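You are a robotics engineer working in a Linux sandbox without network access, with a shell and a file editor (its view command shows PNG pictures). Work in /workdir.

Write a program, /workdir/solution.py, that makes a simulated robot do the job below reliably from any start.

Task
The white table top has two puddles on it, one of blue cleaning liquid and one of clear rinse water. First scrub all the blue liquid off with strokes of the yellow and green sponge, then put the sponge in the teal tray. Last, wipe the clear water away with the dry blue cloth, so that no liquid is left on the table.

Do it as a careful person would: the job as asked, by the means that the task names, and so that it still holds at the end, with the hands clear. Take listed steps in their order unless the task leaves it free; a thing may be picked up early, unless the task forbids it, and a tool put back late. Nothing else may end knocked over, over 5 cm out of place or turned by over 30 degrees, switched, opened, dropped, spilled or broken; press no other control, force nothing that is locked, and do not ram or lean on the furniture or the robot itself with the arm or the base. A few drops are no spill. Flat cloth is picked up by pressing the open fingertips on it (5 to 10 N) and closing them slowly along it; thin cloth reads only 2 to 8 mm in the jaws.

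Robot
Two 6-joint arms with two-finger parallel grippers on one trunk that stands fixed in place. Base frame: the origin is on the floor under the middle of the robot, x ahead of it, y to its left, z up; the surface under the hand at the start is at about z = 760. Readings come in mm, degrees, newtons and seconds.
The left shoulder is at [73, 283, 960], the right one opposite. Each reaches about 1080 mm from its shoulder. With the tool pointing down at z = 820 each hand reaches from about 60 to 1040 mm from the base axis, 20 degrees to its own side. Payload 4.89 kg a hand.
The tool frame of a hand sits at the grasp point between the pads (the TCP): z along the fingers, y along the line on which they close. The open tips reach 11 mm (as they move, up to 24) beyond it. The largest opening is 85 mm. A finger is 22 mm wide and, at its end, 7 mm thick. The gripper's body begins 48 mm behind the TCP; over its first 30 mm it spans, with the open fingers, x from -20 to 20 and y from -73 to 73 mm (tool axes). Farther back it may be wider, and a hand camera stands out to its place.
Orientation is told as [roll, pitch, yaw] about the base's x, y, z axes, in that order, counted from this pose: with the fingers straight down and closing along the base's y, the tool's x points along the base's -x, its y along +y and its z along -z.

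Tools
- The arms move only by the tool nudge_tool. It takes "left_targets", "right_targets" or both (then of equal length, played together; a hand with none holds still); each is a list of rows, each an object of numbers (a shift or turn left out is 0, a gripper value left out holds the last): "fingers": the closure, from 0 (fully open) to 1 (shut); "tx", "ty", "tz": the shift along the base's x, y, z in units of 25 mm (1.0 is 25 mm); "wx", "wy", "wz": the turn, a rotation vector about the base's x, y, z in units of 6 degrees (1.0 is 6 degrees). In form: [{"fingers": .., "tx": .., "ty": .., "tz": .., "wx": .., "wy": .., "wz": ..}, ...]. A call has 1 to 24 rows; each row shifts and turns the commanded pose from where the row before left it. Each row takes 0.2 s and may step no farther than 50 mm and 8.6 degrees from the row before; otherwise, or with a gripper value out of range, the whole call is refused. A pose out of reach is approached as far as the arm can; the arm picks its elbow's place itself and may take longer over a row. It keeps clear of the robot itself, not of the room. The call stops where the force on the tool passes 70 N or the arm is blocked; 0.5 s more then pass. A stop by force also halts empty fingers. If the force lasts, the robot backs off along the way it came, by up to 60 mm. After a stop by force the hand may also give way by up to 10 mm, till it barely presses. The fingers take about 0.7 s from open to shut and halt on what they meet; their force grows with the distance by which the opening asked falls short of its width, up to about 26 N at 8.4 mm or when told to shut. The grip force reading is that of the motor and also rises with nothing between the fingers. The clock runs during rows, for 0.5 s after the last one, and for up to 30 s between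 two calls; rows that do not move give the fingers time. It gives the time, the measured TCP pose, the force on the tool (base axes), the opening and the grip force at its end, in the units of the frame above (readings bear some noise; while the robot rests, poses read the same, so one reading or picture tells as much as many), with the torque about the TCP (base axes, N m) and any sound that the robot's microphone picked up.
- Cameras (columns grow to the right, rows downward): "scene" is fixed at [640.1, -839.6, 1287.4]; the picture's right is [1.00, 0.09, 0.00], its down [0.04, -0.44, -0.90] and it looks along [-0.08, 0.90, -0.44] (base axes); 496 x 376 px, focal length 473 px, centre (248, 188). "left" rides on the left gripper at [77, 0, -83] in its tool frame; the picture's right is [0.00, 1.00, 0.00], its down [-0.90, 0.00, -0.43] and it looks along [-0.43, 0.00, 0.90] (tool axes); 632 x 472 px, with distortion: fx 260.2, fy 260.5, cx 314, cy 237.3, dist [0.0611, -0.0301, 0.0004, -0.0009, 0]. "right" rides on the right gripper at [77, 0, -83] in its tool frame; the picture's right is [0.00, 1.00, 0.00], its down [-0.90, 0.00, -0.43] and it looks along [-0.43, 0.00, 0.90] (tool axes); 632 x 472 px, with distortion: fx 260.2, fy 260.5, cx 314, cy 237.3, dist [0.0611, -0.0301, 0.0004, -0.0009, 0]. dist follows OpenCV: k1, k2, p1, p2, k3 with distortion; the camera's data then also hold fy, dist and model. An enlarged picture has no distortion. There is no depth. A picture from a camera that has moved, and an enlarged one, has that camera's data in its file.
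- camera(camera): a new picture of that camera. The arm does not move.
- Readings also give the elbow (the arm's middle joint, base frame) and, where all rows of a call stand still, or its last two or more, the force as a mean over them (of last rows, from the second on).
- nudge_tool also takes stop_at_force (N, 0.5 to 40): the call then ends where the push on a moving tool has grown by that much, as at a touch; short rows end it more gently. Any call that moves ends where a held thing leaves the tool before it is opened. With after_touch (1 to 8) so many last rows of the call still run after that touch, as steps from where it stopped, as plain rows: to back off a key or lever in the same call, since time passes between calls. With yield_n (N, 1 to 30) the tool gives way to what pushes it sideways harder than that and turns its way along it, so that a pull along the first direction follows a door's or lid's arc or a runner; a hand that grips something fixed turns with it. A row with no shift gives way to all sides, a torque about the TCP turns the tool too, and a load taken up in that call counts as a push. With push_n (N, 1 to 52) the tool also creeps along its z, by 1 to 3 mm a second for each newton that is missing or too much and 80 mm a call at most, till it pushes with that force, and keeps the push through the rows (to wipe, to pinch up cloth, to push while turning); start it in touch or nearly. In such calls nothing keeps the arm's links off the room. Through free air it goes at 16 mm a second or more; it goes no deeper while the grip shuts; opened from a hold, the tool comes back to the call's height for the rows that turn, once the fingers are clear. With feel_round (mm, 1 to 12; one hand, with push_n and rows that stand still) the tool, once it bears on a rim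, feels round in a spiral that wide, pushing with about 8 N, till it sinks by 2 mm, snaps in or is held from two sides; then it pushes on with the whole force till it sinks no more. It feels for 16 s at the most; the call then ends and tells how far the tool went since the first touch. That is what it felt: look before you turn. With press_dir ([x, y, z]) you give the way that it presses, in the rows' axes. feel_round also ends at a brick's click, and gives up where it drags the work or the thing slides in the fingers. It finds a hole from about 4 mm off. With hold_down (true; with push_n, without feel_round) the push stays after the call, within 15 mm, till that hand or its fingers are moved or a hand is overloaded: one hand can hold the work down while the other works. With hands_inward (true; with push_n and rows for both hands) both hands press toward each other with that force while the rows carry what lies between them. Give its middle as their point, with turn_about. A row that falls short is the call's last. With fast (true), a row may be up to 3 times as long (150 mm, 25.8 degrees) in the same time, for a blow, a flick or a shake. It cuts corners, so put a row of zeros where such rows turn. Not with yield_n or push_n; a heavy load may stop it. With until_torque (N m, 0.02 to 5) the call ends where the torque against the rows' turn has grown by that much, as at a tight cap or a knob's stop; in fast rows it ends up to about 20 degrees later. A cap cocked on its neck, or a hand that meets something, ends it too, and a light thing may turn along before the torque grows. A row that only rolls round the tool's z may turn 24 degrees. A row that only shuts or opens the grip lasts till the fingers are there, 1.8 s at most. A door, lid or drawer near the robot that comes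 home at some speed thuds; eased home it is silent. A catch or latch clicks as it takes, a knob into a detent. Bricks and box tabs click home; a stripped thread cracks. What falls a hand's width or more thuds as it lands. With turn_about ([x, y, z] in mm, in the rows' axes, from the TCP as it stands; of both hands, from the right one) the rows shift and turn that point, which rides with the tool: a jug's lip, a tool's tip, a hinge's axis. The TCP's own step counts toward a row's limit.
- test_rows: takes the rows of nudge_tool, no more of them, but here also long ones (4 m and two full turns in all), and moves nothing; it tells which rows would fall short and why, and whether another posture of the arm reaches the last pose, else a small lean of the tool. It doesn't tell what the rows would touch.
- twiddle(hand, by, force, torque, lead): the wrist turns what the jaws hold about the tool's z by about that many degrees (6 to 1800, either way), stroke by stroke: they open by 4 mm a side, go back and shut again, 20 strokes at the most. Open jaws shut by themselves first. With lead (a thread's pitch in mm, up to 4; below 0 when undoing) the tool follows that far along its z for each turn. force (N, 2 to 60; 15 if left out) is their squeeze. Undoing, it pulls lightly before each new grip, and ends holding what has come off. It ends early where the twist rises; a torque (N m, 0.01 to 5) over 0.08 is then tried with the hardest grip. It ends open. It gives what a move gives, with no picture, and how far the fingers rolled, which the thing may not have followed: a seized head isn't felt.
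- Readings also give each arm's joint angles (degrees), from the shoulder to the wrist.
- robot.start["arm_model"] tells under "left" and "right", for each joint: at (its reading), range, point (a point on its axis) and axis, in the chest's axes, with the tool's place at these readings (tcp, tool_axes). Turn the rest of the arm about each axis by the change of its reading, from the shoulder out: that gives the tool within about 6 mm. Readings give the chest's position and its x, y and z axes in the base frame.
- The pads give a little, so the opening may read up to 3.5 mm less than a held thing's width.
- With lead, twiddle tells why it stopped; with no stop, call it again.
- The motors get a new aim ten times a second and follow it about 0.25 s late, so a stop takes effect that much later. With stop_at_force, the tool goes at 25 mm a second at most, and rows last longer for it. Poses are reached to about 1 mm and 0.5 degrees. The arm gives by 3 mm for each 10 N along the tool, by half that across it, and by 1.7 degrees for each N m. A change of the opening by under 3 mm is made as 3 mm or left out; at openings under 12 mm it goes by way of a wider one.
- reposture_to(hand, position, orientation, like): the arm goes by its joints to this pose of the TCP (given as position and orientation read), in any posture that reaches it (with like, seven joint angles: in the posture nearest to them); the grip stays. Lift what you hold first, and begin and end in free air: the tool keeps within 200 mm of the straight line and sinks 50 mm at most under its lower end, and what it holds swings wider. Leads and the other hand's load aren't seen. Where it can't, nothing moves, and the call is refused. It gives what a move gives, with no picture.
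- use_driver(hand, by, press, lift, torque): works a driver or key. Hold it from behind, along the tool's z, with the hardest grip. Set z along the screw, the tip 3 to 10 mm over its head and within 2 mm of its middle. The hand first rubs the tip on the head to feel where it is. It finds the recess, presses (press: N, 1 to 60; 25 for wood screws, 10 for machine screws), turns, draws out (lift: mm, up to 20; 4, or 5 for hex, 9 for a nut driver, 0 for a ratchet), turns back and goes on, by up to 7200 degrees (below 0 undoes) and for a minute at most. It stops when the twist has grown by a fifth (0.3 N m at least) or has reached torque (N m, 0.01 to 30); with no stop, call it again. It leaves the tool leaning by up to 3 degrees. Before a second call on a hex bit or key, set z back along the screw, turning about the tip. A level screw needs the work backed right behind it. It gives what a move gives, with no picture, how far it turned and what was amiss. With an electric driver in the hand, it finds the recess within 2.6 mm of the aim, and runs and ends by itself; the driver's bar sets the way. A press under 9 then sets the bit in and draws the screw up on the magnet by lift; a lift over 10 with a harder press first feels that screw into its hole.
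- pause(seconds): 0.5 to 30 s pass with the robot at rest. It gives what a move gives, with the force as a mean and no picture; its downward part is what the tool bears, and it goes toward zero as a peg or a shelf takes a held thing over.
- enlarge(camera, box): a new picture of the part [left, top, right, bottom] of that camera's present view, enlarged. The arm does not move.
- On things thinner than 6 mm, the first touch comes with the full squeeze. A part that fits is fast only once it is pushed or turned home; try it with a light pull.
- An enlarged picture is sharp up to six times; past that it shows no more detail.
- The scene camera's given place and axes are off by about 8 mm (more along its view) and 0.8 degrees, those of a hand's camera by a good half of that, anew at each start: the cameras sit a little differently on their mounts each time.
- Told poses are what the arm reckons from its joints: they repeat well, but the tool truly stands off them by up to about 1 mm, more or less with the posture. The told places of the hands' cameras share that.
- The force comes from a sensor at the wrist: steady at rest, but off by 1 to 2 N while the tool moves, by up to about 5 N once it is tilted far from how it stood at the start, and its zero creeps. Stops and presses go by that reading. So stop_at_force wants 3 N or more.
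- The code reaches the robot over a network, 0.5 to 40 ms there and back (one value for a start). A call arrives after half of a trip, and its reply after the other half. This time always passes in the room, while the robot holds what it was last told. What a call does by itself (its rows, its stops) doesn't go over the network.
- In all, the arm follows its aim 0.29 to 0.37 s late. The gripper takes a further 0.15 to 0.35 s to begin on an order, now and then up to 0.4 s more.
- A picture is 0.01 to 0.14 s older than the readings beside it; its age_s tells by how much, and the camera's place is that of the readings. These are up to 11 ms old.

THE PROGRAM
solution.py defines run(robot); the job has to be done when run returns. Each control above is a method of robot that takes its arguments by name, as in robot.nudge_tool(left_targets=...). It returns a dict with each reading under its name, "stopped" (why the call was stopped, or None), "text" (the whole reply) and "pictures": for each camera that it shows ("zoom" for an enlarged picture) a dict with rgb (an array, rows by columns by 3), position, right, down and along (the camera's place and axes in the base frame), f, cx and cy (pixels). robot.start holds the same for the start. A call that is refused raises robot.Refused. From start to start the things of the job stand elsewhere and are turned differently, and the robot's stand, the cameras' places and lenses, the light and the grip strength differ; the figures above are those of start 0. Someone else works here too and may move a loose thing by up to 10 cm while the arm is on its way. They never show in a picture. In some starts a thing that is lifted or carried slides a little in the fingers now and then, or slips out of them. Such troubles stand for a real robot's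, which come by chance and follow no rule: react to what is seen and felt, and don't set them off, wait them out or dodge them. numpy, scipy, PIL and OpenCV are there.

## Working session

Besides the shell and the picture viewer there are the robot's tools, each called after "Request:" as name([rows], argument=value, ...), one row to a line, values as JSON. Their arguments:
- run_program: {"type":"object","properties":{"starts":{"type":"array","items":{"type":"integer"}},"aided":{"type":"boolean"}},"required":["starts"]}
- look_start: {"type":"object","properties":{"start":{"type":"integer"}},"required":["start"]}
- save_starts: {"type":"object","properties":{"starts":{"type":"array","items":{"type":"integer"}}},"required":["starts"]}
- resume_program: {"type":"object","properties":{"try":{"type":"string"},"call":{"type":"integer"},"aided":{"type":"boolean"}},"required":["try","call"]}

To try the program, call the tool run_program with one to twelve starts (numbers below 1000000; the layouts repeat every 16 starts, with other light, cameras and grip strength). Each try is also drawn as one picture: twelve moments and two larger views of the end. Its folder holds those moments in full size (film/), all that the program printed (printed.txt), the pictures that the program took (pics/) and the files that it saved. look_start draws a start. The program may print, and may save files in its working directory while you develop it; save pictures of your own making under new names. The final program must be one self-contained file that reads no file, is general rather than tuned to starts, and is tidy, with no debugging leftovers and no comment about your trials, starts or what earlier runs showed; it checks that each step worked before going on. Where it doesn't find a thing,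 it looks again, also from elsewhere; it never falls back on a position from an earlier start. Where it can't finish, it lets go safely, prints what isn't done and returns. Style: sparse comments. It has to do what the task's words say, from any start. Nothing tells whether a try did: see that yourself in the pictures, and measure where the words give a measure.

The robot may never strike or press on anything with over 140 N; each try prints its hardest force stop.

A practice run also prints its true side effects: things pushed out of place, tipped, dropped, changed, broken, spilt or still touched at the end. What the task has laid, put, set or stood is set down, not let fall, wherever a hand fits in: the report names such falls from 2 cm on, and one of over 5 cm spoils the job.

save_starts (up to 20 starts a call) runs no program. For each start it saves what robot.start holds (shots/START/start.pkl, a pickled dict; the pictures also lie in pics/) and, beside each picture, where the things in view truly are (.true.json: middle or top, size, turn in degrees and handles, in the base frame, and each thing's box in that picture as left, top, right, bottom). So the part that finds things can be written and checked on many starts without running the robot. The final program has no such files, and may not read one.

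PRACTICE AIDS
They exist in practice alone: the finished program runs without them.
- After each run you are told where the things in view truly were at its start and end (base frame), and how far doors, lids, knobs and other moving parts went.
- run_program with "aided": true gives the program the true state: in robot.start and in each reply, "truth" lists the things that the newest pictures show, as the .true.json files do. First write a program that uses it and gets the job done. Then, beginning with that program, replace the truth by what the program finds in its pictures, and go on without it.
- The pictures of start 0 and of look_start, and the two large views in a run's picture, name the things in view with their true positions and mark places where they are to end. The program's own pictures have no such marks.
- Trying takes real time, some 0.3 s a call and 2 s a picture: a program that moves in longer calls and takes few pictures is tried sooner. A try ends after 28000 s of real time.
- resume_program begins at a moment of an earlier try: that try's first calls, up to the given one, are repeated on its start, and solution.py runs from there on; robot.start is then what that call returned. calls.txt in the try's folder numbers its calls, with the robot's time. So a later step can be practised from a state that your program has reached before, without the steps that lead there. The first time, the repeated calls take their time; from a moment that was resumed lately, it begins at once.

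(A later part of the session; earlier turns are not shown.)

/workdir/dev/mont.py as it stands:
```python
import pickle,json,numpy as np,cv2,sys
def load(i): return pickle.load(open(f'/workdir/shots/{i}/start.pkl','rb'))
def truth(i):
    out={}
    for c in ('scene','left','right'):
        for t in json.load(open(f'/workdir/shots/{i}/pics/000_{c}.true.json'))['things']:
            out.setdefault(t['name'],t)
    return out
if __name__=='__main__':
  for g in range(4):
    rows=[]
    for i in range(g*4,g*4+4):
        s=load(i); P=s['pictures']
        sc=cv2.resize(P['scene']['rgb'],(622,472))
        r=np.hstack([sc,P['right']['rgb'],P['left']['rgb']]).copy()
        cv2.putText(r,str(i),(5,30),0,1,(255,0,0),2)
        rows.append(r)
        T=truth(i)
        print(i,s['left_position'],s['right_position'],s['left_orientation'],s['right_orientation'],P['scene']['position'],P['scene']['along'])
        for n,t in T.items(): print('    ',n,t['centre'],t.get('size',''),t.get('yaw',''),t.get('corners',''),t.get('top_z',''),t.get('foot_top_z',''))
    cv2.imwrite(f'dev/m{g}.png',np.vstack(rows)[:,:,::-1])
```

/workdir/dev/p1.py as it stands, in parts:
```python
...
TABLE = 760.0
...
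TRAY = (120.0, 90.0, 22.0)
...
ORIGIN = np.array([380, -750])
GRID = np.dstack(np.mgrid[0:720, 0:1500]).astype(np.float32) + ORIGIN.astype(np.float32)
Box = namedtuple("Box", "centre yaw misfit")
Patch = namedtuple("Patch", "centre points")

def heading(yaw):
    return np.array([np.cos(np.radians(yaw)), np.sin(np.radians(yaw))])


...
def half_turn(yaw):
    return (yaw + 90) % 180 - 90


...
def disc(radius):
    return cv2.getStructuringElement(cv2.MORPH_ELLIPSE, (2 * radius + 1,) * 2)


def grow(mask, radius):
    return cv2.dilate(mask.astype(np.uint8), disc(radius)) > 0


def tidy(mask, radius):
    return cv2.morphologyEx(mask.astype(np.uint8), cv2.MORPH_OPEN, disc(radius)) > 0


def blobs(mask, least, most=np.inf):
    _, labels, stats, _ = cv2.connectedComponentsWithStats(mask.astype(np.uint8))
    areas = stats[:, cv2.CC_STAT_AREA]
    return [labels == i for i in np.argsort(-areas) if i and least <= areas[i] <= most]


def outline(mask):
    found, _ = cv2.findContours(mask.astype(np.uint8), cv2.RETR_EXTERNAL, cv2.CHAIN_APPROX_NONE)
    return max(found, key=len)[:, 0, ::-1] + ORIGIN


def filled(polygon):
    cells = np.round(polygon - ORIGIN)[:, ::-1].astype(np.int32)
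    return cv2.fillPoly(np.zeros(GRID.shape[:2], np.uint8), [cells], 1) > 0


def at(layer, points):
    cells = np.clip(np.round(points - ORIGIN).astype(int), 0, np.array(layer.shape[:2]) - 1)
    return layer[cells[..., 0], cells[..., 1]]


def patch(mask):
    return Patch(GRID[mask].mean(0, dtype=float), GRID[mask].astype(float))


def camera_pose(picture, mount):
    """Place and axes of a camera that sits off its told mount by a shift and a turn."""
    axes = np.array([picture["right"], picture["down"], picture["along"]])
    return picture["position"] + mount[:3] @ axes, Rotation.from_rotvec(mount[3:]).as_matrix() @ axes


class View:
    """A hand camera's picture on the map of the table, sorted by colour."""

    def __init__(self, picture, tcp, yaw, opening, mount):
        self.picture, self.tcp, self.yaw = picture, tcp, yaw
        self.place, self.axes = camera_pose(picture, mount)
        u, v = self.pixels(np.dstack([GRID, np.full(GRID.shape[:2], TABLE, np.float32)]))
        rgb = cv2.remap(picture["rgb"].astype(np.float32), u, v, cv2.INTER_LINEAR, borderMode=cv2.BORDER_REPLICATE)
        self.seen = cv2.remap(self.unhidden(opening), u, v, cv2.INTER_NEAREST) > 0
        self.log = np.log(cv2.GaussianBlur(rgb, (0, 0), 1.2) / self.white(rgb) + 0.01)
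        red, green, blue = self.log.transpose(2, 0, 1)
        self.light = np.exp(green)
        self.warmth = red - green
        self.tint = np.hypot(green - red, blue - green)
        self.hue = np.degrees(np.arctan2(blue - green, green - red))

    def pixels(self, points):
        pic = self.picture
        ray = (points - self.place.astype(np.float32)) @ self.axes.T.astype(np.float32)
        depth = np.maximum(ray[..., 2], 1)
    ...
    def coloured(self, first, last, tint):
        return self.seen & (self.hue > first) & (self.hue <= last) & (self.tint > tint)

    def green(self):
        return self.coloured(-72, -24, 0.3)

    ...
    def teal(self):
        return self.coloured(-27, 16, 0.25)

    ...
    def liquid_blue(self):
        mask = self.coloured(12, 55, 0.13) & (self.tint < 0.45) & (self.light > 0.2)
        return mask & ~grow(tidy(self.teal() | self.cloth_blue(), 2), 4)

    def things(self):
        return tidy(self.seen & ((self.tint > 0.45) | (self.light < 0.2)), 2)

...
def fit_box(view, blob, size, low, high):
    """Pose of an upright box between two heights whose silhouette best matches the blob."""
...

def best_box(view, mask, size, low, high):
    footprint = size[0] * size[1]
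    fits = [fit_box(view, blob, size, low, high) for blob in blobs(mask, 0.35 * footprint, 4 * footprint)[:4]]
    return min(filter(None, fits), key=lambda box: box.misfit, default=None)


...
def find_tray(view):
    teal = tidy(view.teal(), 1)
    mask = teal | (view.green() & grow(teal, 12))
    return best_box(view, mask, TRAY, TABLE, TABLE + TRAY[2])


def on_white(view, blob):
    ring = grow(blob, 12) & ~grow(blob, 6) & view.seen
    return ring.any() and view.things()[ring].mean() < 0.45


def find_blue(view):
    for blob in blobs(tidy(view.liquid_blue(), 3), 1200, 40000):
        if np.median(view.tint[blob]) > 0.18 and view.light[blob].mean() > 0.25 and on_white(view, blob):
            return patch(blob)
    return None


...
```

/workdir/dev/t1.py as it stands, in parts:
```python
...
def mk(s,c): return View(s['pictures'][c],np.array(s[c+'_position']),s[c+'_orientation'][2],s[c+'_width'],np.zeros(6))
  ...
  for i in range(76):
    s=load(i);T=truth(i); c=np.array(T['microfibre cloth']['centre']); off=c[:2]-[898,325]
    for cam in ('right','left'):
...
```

View /workdir/dev/t.png

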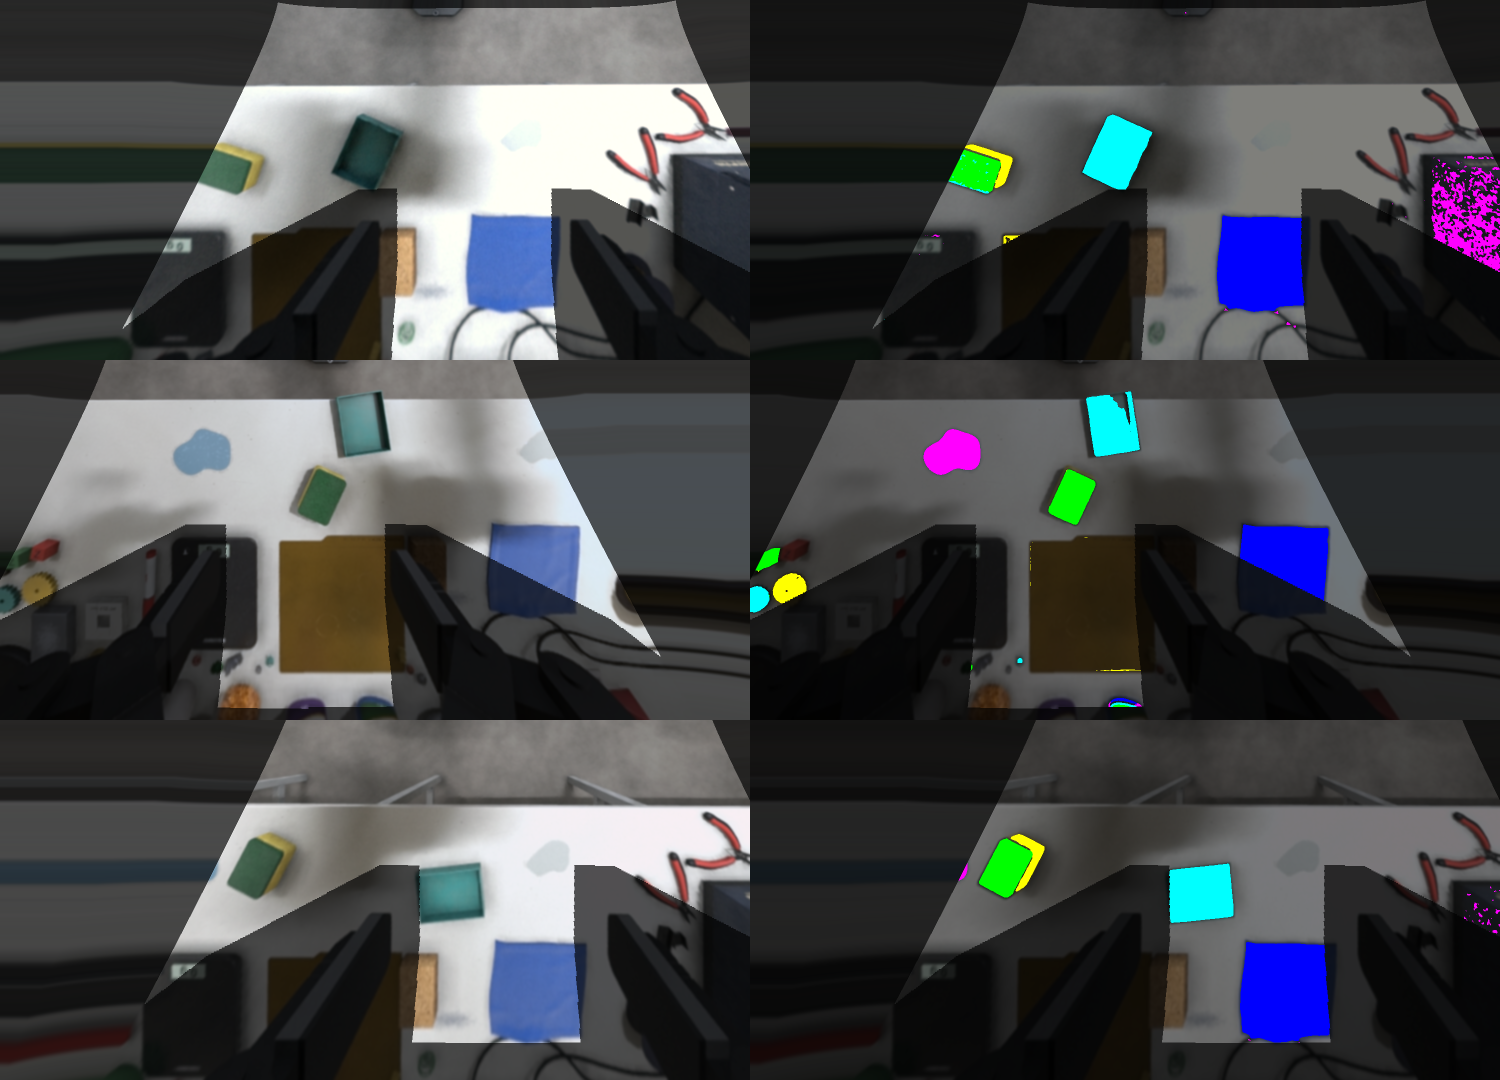

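```bash
cd /workdir/dev; python3 - <<'E'
s=open('p1.py').read()
s=s.replace('''def at(layer''','''def hull_of(mask):
    return filled(cv2.convexHull(outline(mask).astype(np.int32))[:, 0])


def at(layer''')
s=s.replace('''        return self.coloured(-27, 16, 0.25)''','''        return self.coloured(-27, 16, 0.2)''')
s=s.replace('''def best_box(view, mask, size, low, high):
    footprint = size[0] * size[1]
    fits = [fit_box(view, blob, size, low, high) for blob in blobs(mask, 0.35 * footprint, 4 * footprint)[:4]]
''','''def best_box(view, mask, size, low, high):
    footprint = size[0] * size[1]
    fits = [fit_box(view, hull_of(blob) & view.seen, size, low, high)
            for blob in blobs(mask, 0.25 * footprint, 4 * footprint)[:4]]
''')
s=s.replace('''    mask = teal | (view.green() & grow(teal, 12))
    return best_box(view, mask, TRAY''','''    mask = ~grow(~grow(teal, 5), 5)
    return best_box(view, mask, TRAY''')
s=s.replace('''    return ring.any() and view.things()[ring].mean() < 0.45
''','''    return (ring.any() and view.things()[ring].mean() < 0.45
            and np.median(view.light[ring]) > max(0.33, 1.08 * np.median(view.light[blob])))
''')
s=s.replace("> 0.18 and view.light[blob].mean() > 0.25 and on_white","> 0.18 and on_white")
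s+='''

def crispest_loop(shade, bare, centre):
    """The closed line round centre along which the table steps most sharply from dark to light."""
    radii, angles = np.arange(-8, 100), np.radians(np.arange(0, 360, 3))
    spokes = np.column_stack([np.cos(angles), np.sin(angles)])
    points = centre + radii[None, :, None] * spokes[:, None]
    value = cv2.blur(at(shade, points), (1, 3))
    # The filter answers to a step, but not to the even slope of a shadow.
    step = cv2.filter2D(value, -1, np.array([[1, 1, 1, 0, -3, -3, -3, 0, 0, 0, 3, 3, 3, 0, -1, -1, -1]]) / 6)
    step += cv2.filter2D(value, -1, np.array([[1, 1, 1, 0, -1, -1, -1, 0, 0, 0, 1, 1, 1, 0, -1, -1, -1]]) / 24)
    gain = np.clip(step, -0.05, 0.1)
    gain[np.cumsum(~at(bare, points), axis=1) > 6] = -0.05
    gain, radii = gain[:, 18:], radii[18:]

    count, span = len(angles), np.arange(len(radii))
    total, trail = np.zeros(len(radii)), []
    moves = np.arange(-4, 5)
    sources = np.clip(span + moves[:, None], 0, len(radii) - 1)
    for row in np.vstack([gain] * 2):
        options = total[sources] - 0.003 * moves[:, None] ** 2
        trail.append(sources[options.argmax(0), span])
        total = options.max(0) + row
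    path = [total.argmax()]
    for back in trail[:0:-1]:
        path.append(back[path[-1]])
    path = np.roll(path[::-1][count // 2:count // 2 + count], count // 2)
    return centre + radii[path, None] * spokes, gain[np.arange(count), path].mean()


def find_water(view):
    bare = view.seen & ~grow(view.things() | tidy(view.tint > 0.36, 2) | tidy(view.liquid_blue() & (view.tint > 0.2), 3), 5)
    shade = (view.log @ np.array([0.6, 0.3, 0.1])).astype(np.float32)
    weight = bare[::4, ::4].astype(np.float32)
    room = cv2.distanceTransform(np.pad(weight, 1).astype(np.uint8), cv2.DIST_L2, 3)[1:-1, 1:-1] > 5

    def smooth(layer, sigma):
        return cv2.GaussianBlur(layer * weight, (0, 0), sigma) / (cv2.GaussianBlur(weight, (0, 0), sigma) + 1e-6)

    seeds = []
    for layer in (-shade, view.log[..., 1:].mean(2) - view.log[..., 0]):
        layer = cv2.blur(layer, (4, 4))[::4, ::4]
        bump = np.where(room, smooth(layer, 4) - smooth(layer, 9), -1).astype(np.float32)
        peaks = (bump == cv2.dilate(bump, disc(6))) & (bump > 0)
        seeds += list(GRID[::4, ::4][peaks][np.argsort(-bump[peaks])[:8]])
    loops = sorted((crispest_loop(shade, bare, seed) for seed in seeds), key=lambda loop: -loop[1])[:3]
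    loops = [crispest_loop(shade, bare, patch(filled(line)).centre) for line, _ in loops]
    for line, crispness in sorted(loops, key=lambda loop: -loop[1]):
        blob = filled(line)
        DBG.append((crispness, blob.sum(), patch(blob).centre))
        if crispness > 0.04 and blob.sum() > 800:
            return patch(blob)
    return None
DBG=[]
'''
open('p1.py','w').write(s)
E
cat > t2.py <<'E'
from t1 import *
import p1
W=[];sc=[];t0=time.time()
for i in range(76):
    s=load(i);T=truth(i); c=np.array(T['microfibre cloth']['centre']); off=c[:2]-[898,325]; w=off+[655,345]
    for cam in ('left','right'):
        v=mk(s,cam); p1.DBG.clear(); r=find_water(v); vis=at(v.seen,w+np.array([[0,0],[40,45],[-40,45],[40,-45],[-40,-45]])).all()
        if r is None:
            if vis: print(i,cam,'MISSED',[(round(a,3),int(b),np.round(c-w)) for a,b,c in p1.DBG])
        elif np.linalg.norm(r.centre-w)>25: print(i,cam,'FALSE',vis,[(round(a,3),int(b),np.round(c-off)) for a,b,c in p1.DBG])
        else: sc.append(p1.DBG[-1][0])
        if cam=='left':
            im=np.clip(np.exp(v.log)*190,0,255).astype('u1')
            if r is not None:
                m=np.zeros(im.shape[:2],bool); q=(r.points-ORIGIN).astype(int); m[q[:,0],q[:,1]]=1; im[grow(m,1)&~m]=(255,0,0)
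            a,b=(w-ORIGIN).astype(int); im=im[a-60:a+60,b-60:b+60].copy(); cv2.putText(im,str(i),(2,14),0,.5,(0,0,255)); W.append(im)
print(len(sc),np.sort(sc).round(3)[:10],np.median(sc),time.time()-t0)
W+= [W[0]*0]*(78-len(W))
cv2.imwrite('t.png',np.vstack([np.hstack(W[i:i+13]) for i in range(0,78,13)])[:,:,::-1])
E
python3 t1.py & python3 t2.py; wait
```

```text
0 left FALSE True [(np.float32(0.089), 2360, array([708., 702.]))]
0 right FALSE False [(np.float32(0.092), 2479, array([536., 163.]))]
1 left FALSE True [(np.float32(0.1), 1254, array([1038.,  114.]))]
1 right FALSE False [(np.float32(0.097), 1256, array([ 865., -303.]))]
2 left FALSE True [(np.float32(0.1), 1195, array([1033.,  107.]))]
2 right FALSE False [(np.float32(0.099), 915, array([1078., -292.]))]
3 right FALSE False [(np.float32(0.098), 711, array([ 847., -330.])), (np.float32(0.094), 1142, array([ 850., -308.]))]
4 right FALSE False [(np.float32(0.099), 775, array([1068., -284.])), (np.float32(0.095), 1040, array([ 841., -303.]))]
5 left FALSE True [(np.float32(0.1), 1289, array([1045.,  112.]))]
5 right FALSE False [(np.float32(0.094), 1577, array([ 527., -112.]))]
6 left FALSE True [(np.float32(0.099), 908, array([754., 618.]))]
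6 right FALSE False [(np.float32(0.099), 889, array([1086., -286.]))]
7 left FALSE True [(np.float32(0.1), 1318, array([1050.,  107.]))]
7 right FALSE False [(np.float32(0.074), 2525, array([1012., -212.]))]
8 left FALSE True [(np.float32(0.092), 921, array([539., 422.]))]
8 right FALSE False [(np.float32(0.099), 662, array([1092., -280.])), (np.float32(0.099), 646, array([1092., -279.])), (np.float32(0.094), 953, array([ 855., -305.]))]
9 left FALSE True [(np.float32(0.082), 927, array([1015.,  359.]))]
9 right FALSE False [(np.float32(0.094), 1415, array([ 859., -316.]))]
10 left FALSE True [(np.float32(0.1), 1200, array([1033.,  116.]))]
10 right FALSE False [(np.float32(0.099), 904, array([1091., -296.]))]
11 left FALSE True [(np.float32(0.088), 3859, array([1070.,  437.]))]
11 right FALSE False [(np.float32(0.099), 615, array([1088., -286.])), (np.float32(0.099), 615, array([1088., -286.])), (np.float32(0.074), 3183, array([1075., -229.]))]
12 left FALSE True [(np.float32(0.1), 1171, array([1031.,  116.]))]
12 right FALSE False [(np.float32(0.099), 466, array([1078., -279.])), (np.float32(0.078), 2667, array([ 864., -262.]))]
13 left FALSE True [(np.float32(0.1), 1316, array([1048.,  106.]))]
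13 right FALSE False [(np.float32(0.099), 906, array([1089., -289.]))]
14 left FALSE True [(np.float32(0.1), 1252, array([1052.,  109.]))]
14 right FALSE False [(np.float32(0.069), 2239, array([1028., -221.]))]
15 left FALSE True [(np.float32(0.098), 2195, array([1132.,  349.]))]
15 right FALSE False [(np.float32(0.068), 5960, array([ 521., -105.]))]
16 left FALSE True [(np.float32(0.083), 1712, array([709., 711.]))]
16 right FALSE False [(np.float32(0.094), 1624, array([ 530., -138.]))]
17 left FALSE True [(np.float32(0.082), 1849, array([1014.,  387.]))]
17 right FALSE False [(np.float32(0.098), 3320, array([ 860., -325.]))]
18 right FALSE False [(np.float32(0.099), 827, array([1083., -279.]))]
19 right FALSE False [(np.float32(0.1), 3558, array([ 859., -326.]))]
20 left FALSE True [(np.float32(0.099), 3134, array([1141.,  342.]))]
20 right FALSE False [(np.float32(0.074), 1576, array([569.,  33.]))]
21 left FALSE True [(np.float32(0.094), 1436, array([532., 468.]))]
21 right FALSE False [(np.float32(0.071), 2281, array([ 989., -215.]))]
22 left FALSE True [(np.float32(0.1), 1211, array([1038.,  114.]))]
22 right FALSE False [(np.float32(0.099), 711, array([1089., -282.])), (np.float32(0.075), 4586, array([ 528., -119.]))]
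23 left FALSE True [(np.float32(0.092), 785, array([748., 612.])), (np.float32(0.089), 1258, array([697., 695.]))]
23 right FALSE False [(np.float32(0.1), 917, array([1091., -299.]))]
24 left FALSE True [(np.float32(0.095), 922, array([ 866., -328.]))]
24 right FALSE False [(np.float32(0.099), 829, array([1093., -281.]))]
25 left FALSE True [(np.float32(0.098), 2453, array([1109.,  337.]))]
25 right FALSE False [(np.float32(0.077), 5964, array([582., -24.]))]
26 right FALSE False [(np.float32(0.07), 2412, array([1011., -215.]))]
27 right FALSE False [(np.float32(0.098), 766, array([1078., -295.])), (np.float32(0.098), 766, array([1078., -295.])), (np.float32(0.093), 816, array([ 983., -620.]))]
28 left FALSE True [(np.float32(0.088), 1054, array([703., 733.]))]
28 right FALSE False [(np.float32(0.071), 2095, array([ 970., -217.]))]
29 left FALSE True [(np.float32(0.097), 764, array([754., 618.])), (np.float32(0.084), 1808, array([1022.,  393.]))]
29 right FALSE False [(np.float32(0.099), 891, array([1086., -293.]))]
30 left FALSE True [(np.float32(0.099), 1248, array([1042.,  107.]))]
30 right FALSE False [(np.float32(0.095), 1294, array([ 856., -322.]))]
31 left FALSE True [(np.float32(0.096), 1314, array([ 874., -337.]))]
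31 right FALSE False [(np.float32(0.098), 889, array([1091., -285.]))]
32 left FALSE True [(np.float32(0.095), 1306, array([ 879., -398.]))]
32 right FALSE False [(np.float32(0.096), 1348, array([ 877., -308.]))]
33 left FALSE True [(np.float32(0.1), 1191, array([1044.,  111.]))]
33 right FALSE False [(np.float32(0.096), 1468, array([ 855., -310.]))]
34 right FALSE False [(np.float32(0.076), 686, array([533.,  98.])), (np.float32(0.069), 2070, array([1003., -222.]))]
35 right FALSE False [(np.float32(0.099), 946, array([1097., -286.]))]
36 left FALSE True [(np.float32(0.098), 1161, array([1047.,  102.]))]
36 right FALSE False [(np.float32(0.099), 569, array([1077., -293.])), (np.float32(0.096), 1679, array([ 846., -323.]))]
37 left FALSE True [(np.float32(0.096), 1508, array([539., 433.]))]
37 right FALSE False [(np.float32(0.099), 529, array([1079., -290.])), (np.float32(0.096), 1503, array([ 849., -318.]))]
38 left FALSE True [(np.float32(0.092), 881, array([1095.,  302.]))]
38 right FALSE False [(np.float32(0.099), 763, array([1082., -296.])), (np.float32(0.095), 753, array([ 848., -327.])), (np.float32(0.08), 4226, array([1154., -401.]))]
39 right FALSE False [(np.float32(0.099), 632, array([1087., -285.])), (np.float32(0.099), 632, array([1087., -285.])), (np.float32(0.094), 1101, array([ 850., -306.]))]
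40 left FALSE True [(np.float32(0.1), 1159, array([1039.,  124.]))]
40 right FALSE False [(np.float32(0.099), 3313, array([ 850., -316.]))]
41 left FALSE True [(np.float32(0.09), 683, array([743., 628.])), (np.float32(0.089), 1243, array([1016.,  351.]))]
41 right FALSE False [(np.float32(0.075), 6807, array([582., -35.]))]
42 left FALSE True [(np.float32(0.097), 723, array([745., 600.])), (np.float32(0.096), 460, array([1012.,  364.])), (np.float32(0.077), 1869, array([1114.,  342.]))]
42 right FALSE False [(np.float32(0.07), 683, array([533.,  72.])), (np.float32(0.064), 1617, array([ 931., -250.]))]
43 left FALSE True [(np.float32(0.097), 817, array([747., 618.]))]
43 right FALSE False [(np.float32(0.099), 636, array([1079., -289.])), (np.float32(0.08), 9012, array([1010., -289.]))]
44 left FALSE True [(np.float32(0.098), 1442, array([540., 446.]))]
44 right FALSE False [(np.float32(0.099), 899, array([1084., -283.]))]
45 right FALSE False [(np.float32(0.099), 568, array([1073., -286.])), (np.float32(0.096), 1355, array([ 850., -325.]))]
46 left FALSE True [(np.float32(0.099), 1301, array([1060.,  112.]))]
46 right FALSE False [(np.float32(0.093), 2225, array([534., 115.]))]
47 left FALSE True [(np.float32(0.1), 1178, array([1037.,  115.]))]
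47 right FALSE False [(np.float32(0.098), 948, array([1094., -292.]))]
48 left FALSE True [(np.float32(0.087), 1635, array([700., 697.]))]
48 right FALSE False [(np.float32(0.094), 2028, array([532., 156.]))]
49 left FALSE True [(np.float32(0.099), 826, array([744., 613.]))]
49 right FALSE False [(np.float32(0.098), 3758, array([ 875., -327.]))]
50 left FALSE True [(np.float32(0.098), 2518, array([1122.,  345.]))]
50 right FALSE False [(np.float32(0.1), 648, array([1102., -302.])), (np.float32(0.099), 705, array([1101., -301.])), (np.float32(0.07), 2923, array([1086., -235.]))]
51 right FALSE False [(np.float32(0.079), 685, array([ 845., -247.])), (np.float32(0.075), 1288, array([ 897., -253.]))]
52 left FALSE True [(np.float32(0.096), 655, array([902., 555.])), (np.float32(0.096), 3055, array([1126.,  345.]))]
52 right FALSE False [(np.float32(0.1), 3779, array([ 860., -321.]))]
53 left FALSE True [(np.float32(0.1), 1288, array([1052.,  106.]))]
53 right FALSE False [(np.float32(0.096), 814, array([ 873., -326.]))]
54 29 right c ERR [ 45. -80.] 0 False
32 left c ERR [26. -6.] 0 True
65 left c ERR [-20. -20.] 0 True
s 82 mean [-1.3 -1.1  0.1  0.6] sd [3.7 5.3 0.4 0.1] max [11.2 15.7  1.5  0.8]
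t 97 mean [-1.4 -1.6  0.1  0.5] sd [4.2 5.8 0.5 0.1] max [ 9.6 16.5  1.4  0.9]
b 64 mean [-1.4000e+00 -4.9000e+00  0.0000e+00  7.9805e+03] sd [  3.8   4.9   0.  225.1] max [   9.9   15.     0.  8692. ]
c 58 mean [ 5.80000e+00 -3.20000e+00  0.00000e+00  3.14724e+04] sd [   6.2    5.3    0.  2078.9] max [1.8700e+01 1.7800e+01 0.0000e+00 3.4026e+04]
56.527679443359375
left FALSE True [(np.float32(0.097), 3424, array([1139.,  341.]))]
54 right FALSE False [(np.float32(0.099), 566, array([1081., -284.])), (np.float32(0.097), 1223, array([ 861., -331.]))]
55 left FALSE True [(np.float32(0.096), 790, array([748., 616.])), (np.float32(0.08), 1614, array([1014.,  345.]))]
55 right FALSE False [(np.float32(0.073), 1492, array([1061., -324.]))]
56 left FALSE True [(np.float32(0.098), 2538, array([1113.,  346.]))]
56 right FALSE False [(np.float32(0.072), 2444, array([ 998., -214.]))]
57 right FALSE False [(np.float32(0.099), 991, array([1096., -297.]))]
58 left FALSE True [(np.float32(0.1), 1159, array([1045.,  117.]))]
58 right FALSE False [(np.float32(0.067), 965, array([ 995., -255.]))]
59 left FALSE True [(np.float32(0.099), 861, array([751., 615.]))]
59 right FALSE False [(np.float32(0.099), 781, array([1090., -281.])), (np.float32(0.099), 834, array([1090., -282.]))]
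60 left FALSE True [(np.float32(0.092), 924, array([988., 509.]))]
60 right FALSE False [(np.float32(0.081), 1521, array([1077., -291.]))]
61 left FALSE True [(np.float32(0.093), 809, array([752., 605.]))]
61 right FALSE False [(np.float32(0.097), 1462, array([ 857., -318.]))]
62 left FALSE True [(np.float32(0.1), 1164, array([1041.,  117.]))]
62 right FALSE False [(np.float32(0.075), 1563, array([ 950., -258.]))]
63 left FALSE True [(np.float32(0.099), 3374, array([1136.,  335.]))]
63 right FALSE False [(np.float32(0.072), 2884, array([1063., -227.]))]
64 left FALSE True [(np.float32(0.085), 1332, array([695., 705.]))]
64 right FALSE False [(np.float32(0.092), 1829, array([ 535., -169.]))]
65 left FALSE False [(np.float32(0.098), 1133, array([ 523., -101.]))]
65 right FALSE False [(np.float32(0.096), 1288, array([ 868., -300.]))]
66 right FALSE False [(np.float32(0.099), 862, array([1085., -284.]))]
67 left FALSE True [(np.float32(0.088), 1409, array([1028.,  350.]))]
67 right FALSE False [(np.float32(0.099), 904, array([1079., -285.]))]
68 left FALSE True [(np.float32(0.097), 909, array([755., 610.]))]
68 right FALSE False [(np.float32(0.099), 597, array([1095., -286.])), (np.float32(0.097), 1434, array([ 860., -316.]))]
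69 right FALSE False [(np.float32(0.078), 2393, array([ 973., -267.]))]
70 left FALSE True [(np.float32(0.097), 896, array([745., 618.]))]
70 right FALSE False [(np.float32(0.07), 2596, array([ 995., -218.]))]
71 right FALSE False [(np.float32(0.079), 1271, array([ 943., -256.]))]
72 right FALSE False [(np.float32(0.099), 595, array([1091., -278.])), (np.float32(0.099), 915, array([1097., -283.]))]
73 left FALSE True [(np.float32(0.098), 901, array([750., 611.]))]
73 right FALSE False [(np.float32(0.099), 829, array([1089., -284.]))]
74 left FALSE True [(np.float32(0.091), 2374, array([1059.,  414.]))]
74 right FALSE False [(np.float32(0.099), 851, array([1095., -284.]))]
75 left FALSE True [(np.float32(0.098), 799, array([757., 613.])), (np.float32(0.09), 2470, array([1060.,  419.]))]
75 right FALSE False [(np.float32(0.099), 951, array([1094., -290.]))]
16 [0.079 0.081 0.081 0.082 0.084 0.086 0.088 0.089 0.089 0.09 ] 0.08932869 57.71851372718811
```

View /workdir/dev/t.png

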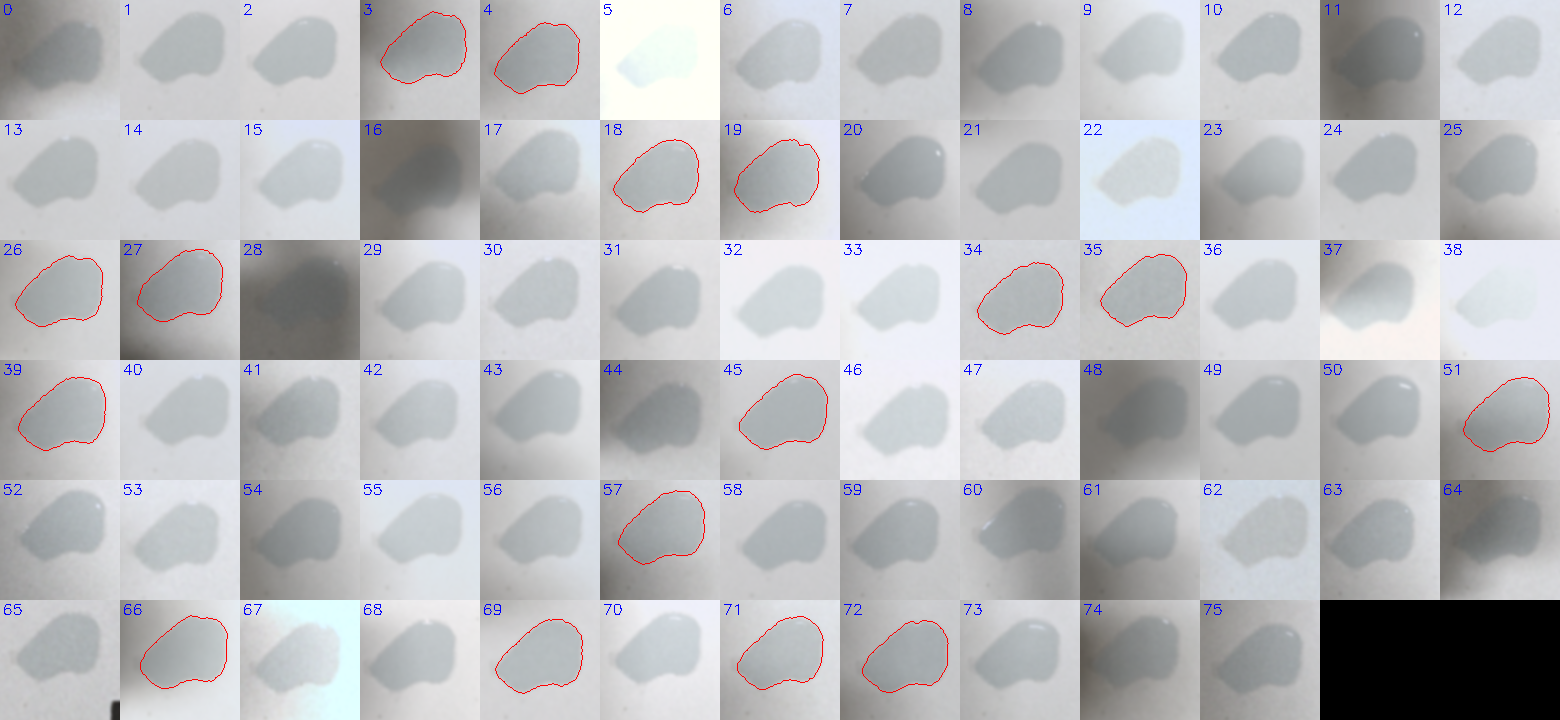

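```bash
cd /workdir/dev; python3 - <<'E'
s=open('p1.py').read()
a=s.index('def crispest_loop'); 
s=s[:a]+'''def bare_table(view):
    """Cells away from things, strong colours and hard edges, where only clear water makes a step."""
    hard = cv2.morphologyEx(view.shade, cv2.MORPH_GRADIENT, disc(2)) > 0.2
    _, labels, stats, _ = cv2.connectedComponentsWithStats(hard.astype(np.uint8))
    hard &= (stats[:, cv2.CC_STAT_AREA] > 150)[labels]
    strong = (view.tint > 0.4) | (view.light < 0.24) | view.coloured(-60, 80, 0.2)
    return view.seen & ~grow(hard | tidy(strong, 2), 8)


def crispest_loop(shade, bare, centre):
    """The closed line round centre along which the table steps most sharply from dark to light."""
    radii, angles = np.arange(2, 100), np.radians(np.arange(0, 360, 3))
    spokes = np.column_stack([np.cos(angles), np.sin(angles)])
    points = centre + radii[None, :, None] * spokes[:, None]
    # This filter answers to a step, but not to the even slope of a shadow.
    half = np.array([0, 1, 1, 1, 0, 0, 0, 0, 0]) / 3 - np.array([0, 0, 0, 0, 0, 0, 1, 1, 1]) / 9
    gain = cv2.filter2D(cv2.blur(at(shade, points), (1, 3)), -1, np.r_[-half[::-1], 0, half][None])
    gain = np.clip(gain, -0.05, 0.07)
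    gain[np.cumsum(~at(bare, points), axis=1) > 0] = -0.07
    gain, radii = gain[:, 8:], radii[8:]

    count, span = len(angles), np.arange(len(radii))
    total, trail = np.zeros(len(radii)), []
    moves = np.arange(-4, 5)
    sources = np.clip(span + moves[:, None], 0, len(radii) - 1)
    for row in np.vstack([gain] * 2):
        options = total[sources] - 0.002 * moves[:, None] ** 2
        trail.append(sources[options.argmax(0), span])
        total = options.max(0) + row
    path = [total.argmax()]
    for back in trail[:0:-1]:
        path.append(back[path[-1]])
    path = np.roll(path[::-1][count // 2:count // 2 + count], count // 2)
    return centre + radii[path, None] * spokes, gain[np.arange(count), path].mean()


def find_water(view):
    bare = bare_table(view)
    weight = bare[::4, ::4].astype(np.float32)
    room = cv2.distanceTransform(np.pad(weight, 1).astype(np.uint8), cv2.DIST_L2, 3)[1:-1, 1:-1] > 7

    def smooth(layer, sigma):
        return cv2.GaussianBlur(layer * weight, (0, 0), sigma) / (cv2.GaussianBlur(weight, (0, 0), sigma) + 1e-6)

    seeds = []
    for layer in (-view.shade, -view.warmth):
        layer = cv2.blur(layer, (4, 4))[::4, ::4]
        bump = np.where(room, smooth(layer, 4) - smooth(layer, 9), -1).astype(np.float32)
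        peaks = (bump == cv2.dilate(bump, disc(6))) & (bump > 0)
        seeds += list(GRID[::4, ::4][peaks][np.argsort(-bump[peaks])[:10]])
    loops = sorted((crispest_loop(view.shade, bare, seed) for seed in seeds), key=lambda loop: -loop[1])[:5]
    loops = [crispest_loop(view.shade, bare, patch(filled(line)).centre) for line, _ in loops]
    for line, crispness in sorted(loops, key=lambda loop: -loop[1]):
        blob = filled(line)
        DBG.append((crispness, blob.sum(), patch(blob).centre))
        if crispness > 0.035 and blob.sum() > 1200:
            return patch(blob)
    return None
DBG=[]
'''
s=s.replace("        self.warmth = red - green\n","        self.warmth = red - green\n        self.shade = 0.6 * red + 0.3 * green + 0.1 * blue\n")
open('p1.py','w').write(s)
s=open('t2.py').read()
s=s.replace("(round(a,3),int(b),np.round(c-w)) for a,b,c in p1.DBG]","(round(float(a),3),int(b),(c-w).round().tolist()) for a,b,c in p1.DBG[:2]]").replace("(round(a,3),int(b),np.round(c-off)) for a,b,c in p1.DBG]","(round(float(a),3),int(b),(c-off).round().tolist()) for a,b,c in p1.DBG[-1:]]")
s=s.replace("        if r is None:","        fs+=[a for a,b,c in p1.DBG if b>1200 and np.linalg.norm(c-w)>60]\n        if r is None:").replace("W=[];","W=[];fs=[];").replace("W+= [","print('false',np.sort(fs)[-8:].round(3))\nW+= [")
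open('t2.py','w').write(s)
E
python3 t2.py | tail -25
```

```text
5 left MISSED [(0.029, 4029, [-5.0, 3.0]), (0.027, 2157, [94.0, -202.0])]
22 left MISSED [(0.033, 902, [299.0, -178.0]), (0.025, 1360, [45.0, -328.0])]
27 right FALSE False [(0.04, 1463, [706.0, 148.0])]
28 left MISSED [(0.032, 4645, [-4.0, 10.0]), (0.03, 4680, [-4.0, 10.0])]
32 right FALSE False [(0.047, 1280, [508.0, -421.0])]
38 left MISSED [(0.038, 894, [304.0, -184.0]), (0.031, 1178, [159.0, 363.0])]
43 right FALSE False [(0.046, 1331, [658.0, 319.0])]
44 right FALSE False [(0.036, 1679, [564.0, 155.0])]
46 right FALSE False [(0.037, 1338, [661.0, 318.0])]
51 right FALSE False [(0.037, 1314, [534.0, 179.0])]
58 right FALSE False [(0.044, 1383, [654.0, 312.0])]
62 left MISSED [(0.038, 890, [301.0, -173.0]), (0.031, 1491, [-192.0, -214.0])]
78 [0.036 0.036 0.036 0.038 0.041 0.043 0.045 0.045 0.046 0.047] 0.057703223 62.72623324394226
false [0.032 0.032 0.033 0.034 0.036 0.037 0.04  0.047]
```

```bash
cd /workdir/dev; python3 - <<'E'
s=open('p1.py').read()
s=s.replace("        DBG.append((crispness, blob.sum(), patch(blob).centre))\n","        DBG.append((crispness, blob.sum(), patch(blob).centre))  #DEV\n").replace("DBG=[]\n","DBG=[]  #DEV\n")
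s+='''

def blue_left(view, region):
    return sum(blobs(tidy(view.liquid_blue() & (view.tint > 0.15), 1) & region, 8), np.zeros_like(region)) > 0


def water_left(view, region):
    def above_median(layer, gain):
        level = np.clip(layer * gain + 200, 0, 255).astype(np.uint8)
        return (level.astype(float) - cv2.medianBlur(level, 61)) / gain

    darker, warmer = -above_median(view.shade, 160), above_median(view.warmth, 160)
    table = blobs(bare_table(view) & region, 1)[:1]
    spots = blobs(tidy(darker > 0.06, 1) & table[0], 30) if table else []
    DBG.append([(int(s.sum()), round(darker[s].mean(), 3), round(warmer[s].mean(), 3)) for s in spots])  #DEV
    return sum((spot for spot in spots if warmer[spot].mean() < -0.005), np.zeros_like(region)) > 0


def fit_mount(views, shapes):
    """The camera's offset on its mount that makes the views agree on the outline of one flat shape."""
    rays = [(np.column_stack([line, np.full(len(line), TABLE)]) - view.place) @ view.axes.T
            for view, line in zip(views, shapes)]
    spread = np.r_[[4.0] * 3, [np.radians(0.45)] * 3]

    def disagreement(scaled):
        lines = []
        for view, ray in zip(views, rays):
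            place, axes = camera_pose(view.picture, scaled * spread)
            way = ray @ axes
            lines.append(place[:2] + way[:, :2] * (TABLE - place[2]) / way[:, 2:])
        gaps = []
        for i, line in enumerate(lines):
            tree = cKDTree(line)
            along = np.roll(line, -4, 0) - np.roll(line, 4, 0)
            normal = along[:, ::-1] * [1, -1] / (np.linalg.norm(along, axis=1, keepdims=True) + 1e-6)
            for other in lines[:i]:
                near = tree.query(other[::6])[1]
                gaps.append(((other[::6] - line[near]) * normal[near]).sum(1))
        return np.r_[np.concatenate(gaps), scaled]

    fit = least_squares(disagreement, np.zeros(6), loss="soft_l1", f_scale=0.7, diff_step=None, max_nfev=60)
    DBG.append(('mount', fit.x.round(2), np.median(np.abs(fit.fun))))  #DEV
    return fit.x * spread if np.median(np.abs(fit.fun)) < 1.2 else None
'''
s=s.replace("Patch = namedtuple(\"Patch\", \"centre points\")","Patch = namedtuple(\"Patch\", \"centre mask\")")
s=s.replace("GRID[mask].mean(0, dtype=float), GRID[mask].astype(float))","GRID[mask].mean(0, dtype=float), mask)")
open('p1.py','w').write(s)
E
cat > p2.py <<'E'


class Unfinished(Exception):
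    """A step could not be done."""


class Lost(Exception):
    """The tool is no longer held well."""


class Hand:
    def __init__(self, robot, side):
        self.robot, self.side = robot, side
        self.outward = 1 if side == "left" else -1
        self.mount = np.zeros(6)
        self.load = None
        self.read(robot.start)

    def read(self, reply):
        self.tcp = np.array(reply[self.side + "_position"], float)
        self.angles = reply[self.side + "_orientation"]
        self.yaw = self.angles[2]
        self.opening = reply[self.side + "_width"]
        self.squeeze = reply[self.side + "_finger_force"]

    def nudge(self, rows, **options):
        for first in range(0, len(rows), 24):
            reply = self.robot.nudge_tool(**{self.side + "_targets": rows[first:first + 24]}, **options)
            self.read(reply)
            LOG(self, reply, len(rows), options)  #DEV
            if self.load and not self.holding():
                raise Lost
            if reply["stopped"]:
                return reply["stopped"]
        return None

    def holding(self):
        return self.squeeze > 1.5 if self.load == "sponge" else self.opening > 1.5

    def rows(self, points, step, yaw=None):
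        """Rows through the points; the turn to an upright tool at yaw is spread over the longest leg."""
        legs = np.diff([self.tcp, *points], axis=0)
        turn = np.zeros(3)
        if yaw is not None:
            lean = Rotation.from_euler("z", self.yaw, degrees=True) * Rotation.from_euler(
                "xyz", self.angles, degrees=True).inv()
            turn = lean.as_rotvec(degrees=True) + [0, 0, yaw - self.yaw]
        rows, widest = [], np.linalg.norm(legs[:, :2], axis=1).argmax()
        for i, leg in enumerate(legs):
            spin = turn * (i == widest)
            count = int(np.ceil(max(np.linalg.norm(leg) / step, np.linalg.norm(spin) / 8)))
            values = np.r_[leg / 25, spin / 6] / max(count, 1)
            rows += [dict(zip(("tx", "ty", "tz", "wx", "wy", "wz"), values.tolist()))] * count
        return rows

    def go(self, xy, z, yaw=0.0, step=40):
        """Rise first and sink last, unless the whole way is well above the table."""
        goal = np.r_[xy, z]
        for _ in range(3):
            top = max(z, self.tcp[2])
            way = [goal] if min(z, self.tcp[2]) > TABLE + 120 else [np.r_[self.tcp[:2], top], np.r_[xy, top], goal]
            self.nudge(self.rows(way, step, yaw) + [{}])
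            if np.linalg.norm(self.tcp - goal) < 8 and abs(self.yaw - yaw) < 4:
                return
        raise Unfinished(f"the {self.side} hand cannot get to {goal.round()}")

    def rise(self, z, step=25):
        if z > self.tcp[2]:
            self.nudge(self.rows([np.r_[self.tcp[:2], z]], step))

    def lower(self, z, force=4):
        """Sink to z or until something is touched; tells whether it was."""
        return bool(self.nudge(self.rows([np.r_[self.tcp[:2], z]], 4), stop_at_force=force))

    def set_opening(self, width, rows=1, **options):
        closures = np.linspace(1 - self.opening / 85, 1 - width / 85, rows + 1)[1:].clip(0, 1)
        self.nudge([{"fingers": closure} for closure in closures.tolist()] + [{}, {}], **options)

    def nearest_yaw(self, yaw):
        """Of the two ways to line up with a box, the one that turns the wrist least."""
        return min((y for y in (yaw - 180, yaw, yaw + 180) if abs(y) <= 110), key=lambda y: abs(y - self.yaw))

    def view(self, picture):
        SAVE(self, picture)  #DEV
        return View(picture, self.tcp, self.yaw, self.opening, self.mount, self.load == "sponge")

    def look(self):
        return self.view(self.robot.camera(camera=self.side)["pictures"][self.side])

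    def look_at(self, xy, height, yaw=0.0):
        """Bring xy to the middle of the part of the picture that the hand leaves free."""
        ahead = 77 - (0 if self.load else 0.18) * (height + 83)
        self.go(xy + ahead * heading(yaw), TABLE + height, yaw)
        return self.look()

    def park(self):
        self.go([470, 400 * self.outward], TABLE + 290)
E
python3 - <<'E'
s=open('/workdir/dev/p1.py').read()
s=s.replace("def __init__(self, picture, tcp, yaw, opening, mount):","def __init__(self, picture, tcp, yaw, opening, mount, with_sponge=False):")
s=s.replace("""        self.hue = np.degrees(np.arctan2(blue - green, green - red))
""","""        self.hue = np.degrees(np.arctan2(blue - green, green - red))
        self.load = tidy(self.coloured(-115, -24, 0.3), 3) if with_sponge else None
        if with_sponge:
            self.seen &= ~grow(self.load, 5)
""")
open('/workdir/dev/p1.py','w').write(s)
E
cat > hook.py <<'E'


import pickle, sys
N = [0]
TRUTH = [None]
def LOG(h, r, n, o):
    s = h.side
    if r.get('truth'): TRUTH[0] = r['truth']
    print(f"{r['time']:6.1f} {sys._getframe(2).f_code.co_name[:9]:9s} {s[0]} n={n} p={r[s+'_position']} yaw={h.yaw} F={r[s+'_force']} w={h.opening} g={h.squeeze} {o or ''} {(r['stopped'] or '')[:110]}", [l for l in r['text'].split(chr(10)) if 'sound' in l or 'hear' in l] or '')
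def SAVE(h, pic):
    N[0] += 1
    f = sys._getframe(2); names = []
    while f and len(names) < 4: names.append(f.f_code.co_name); f = f.f_back
    print('   view', N[0], h.side, names)
    pickle.dump(dict(picture=pic, tcp=h.tcp, yaw=h.yaw, opening=h.opening, mount=h.mount, load=h.load, side=h.side, by=names, truth=TRUTH[0]), open(f'v{N[0]:02d}.pkl', 'wb'))
E
cat > e4.py <<'E'
def run(robot):
    T={t['name']:t for t in robot.start['truth']}
    off=np.array(T['microfibre cloth']['centre'][:2])-[898,325]
    R,L=Hand(robot,'right'),Hand(robot,'left')
    R.go([580,-220],1020); R.look()
    b=off+[660,-345]
    R.look_at(b,230,50); R.look_at(b,130,0); R.look_at(b,190,-60)
    s=T['sponge']; c=np.array(s['corners'])[:,:2]; e=max([c[1]-c[0],c[2]-c[1]],key=np.linalg.norm); yaw=R.nearest_yaw(half_turn(np.degrees(np.arctan2(e[1],e[0]))))
    R.look_at(np.array(s['centre'][:2]),170,yaw); R.go(s['centre'][:2],835,yaw); R.look()
    L.park()
    t=T['printed tray']; R.look_at(np.array(t['centre'][:2]),170,R.nearest_yaw(half_turn(t['yaw'])))
    R.park()
    L.go([580,250],1020); L.look()
    L.look_at(off+[655,345],150)
    L.go(off+[898-40,325],1000); L.look()
    L.go(off+[898,325],860); L.look()
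E
cat p1.py p2.py hook.py e4.py > ../solution.py
```

```text
(no output)
```

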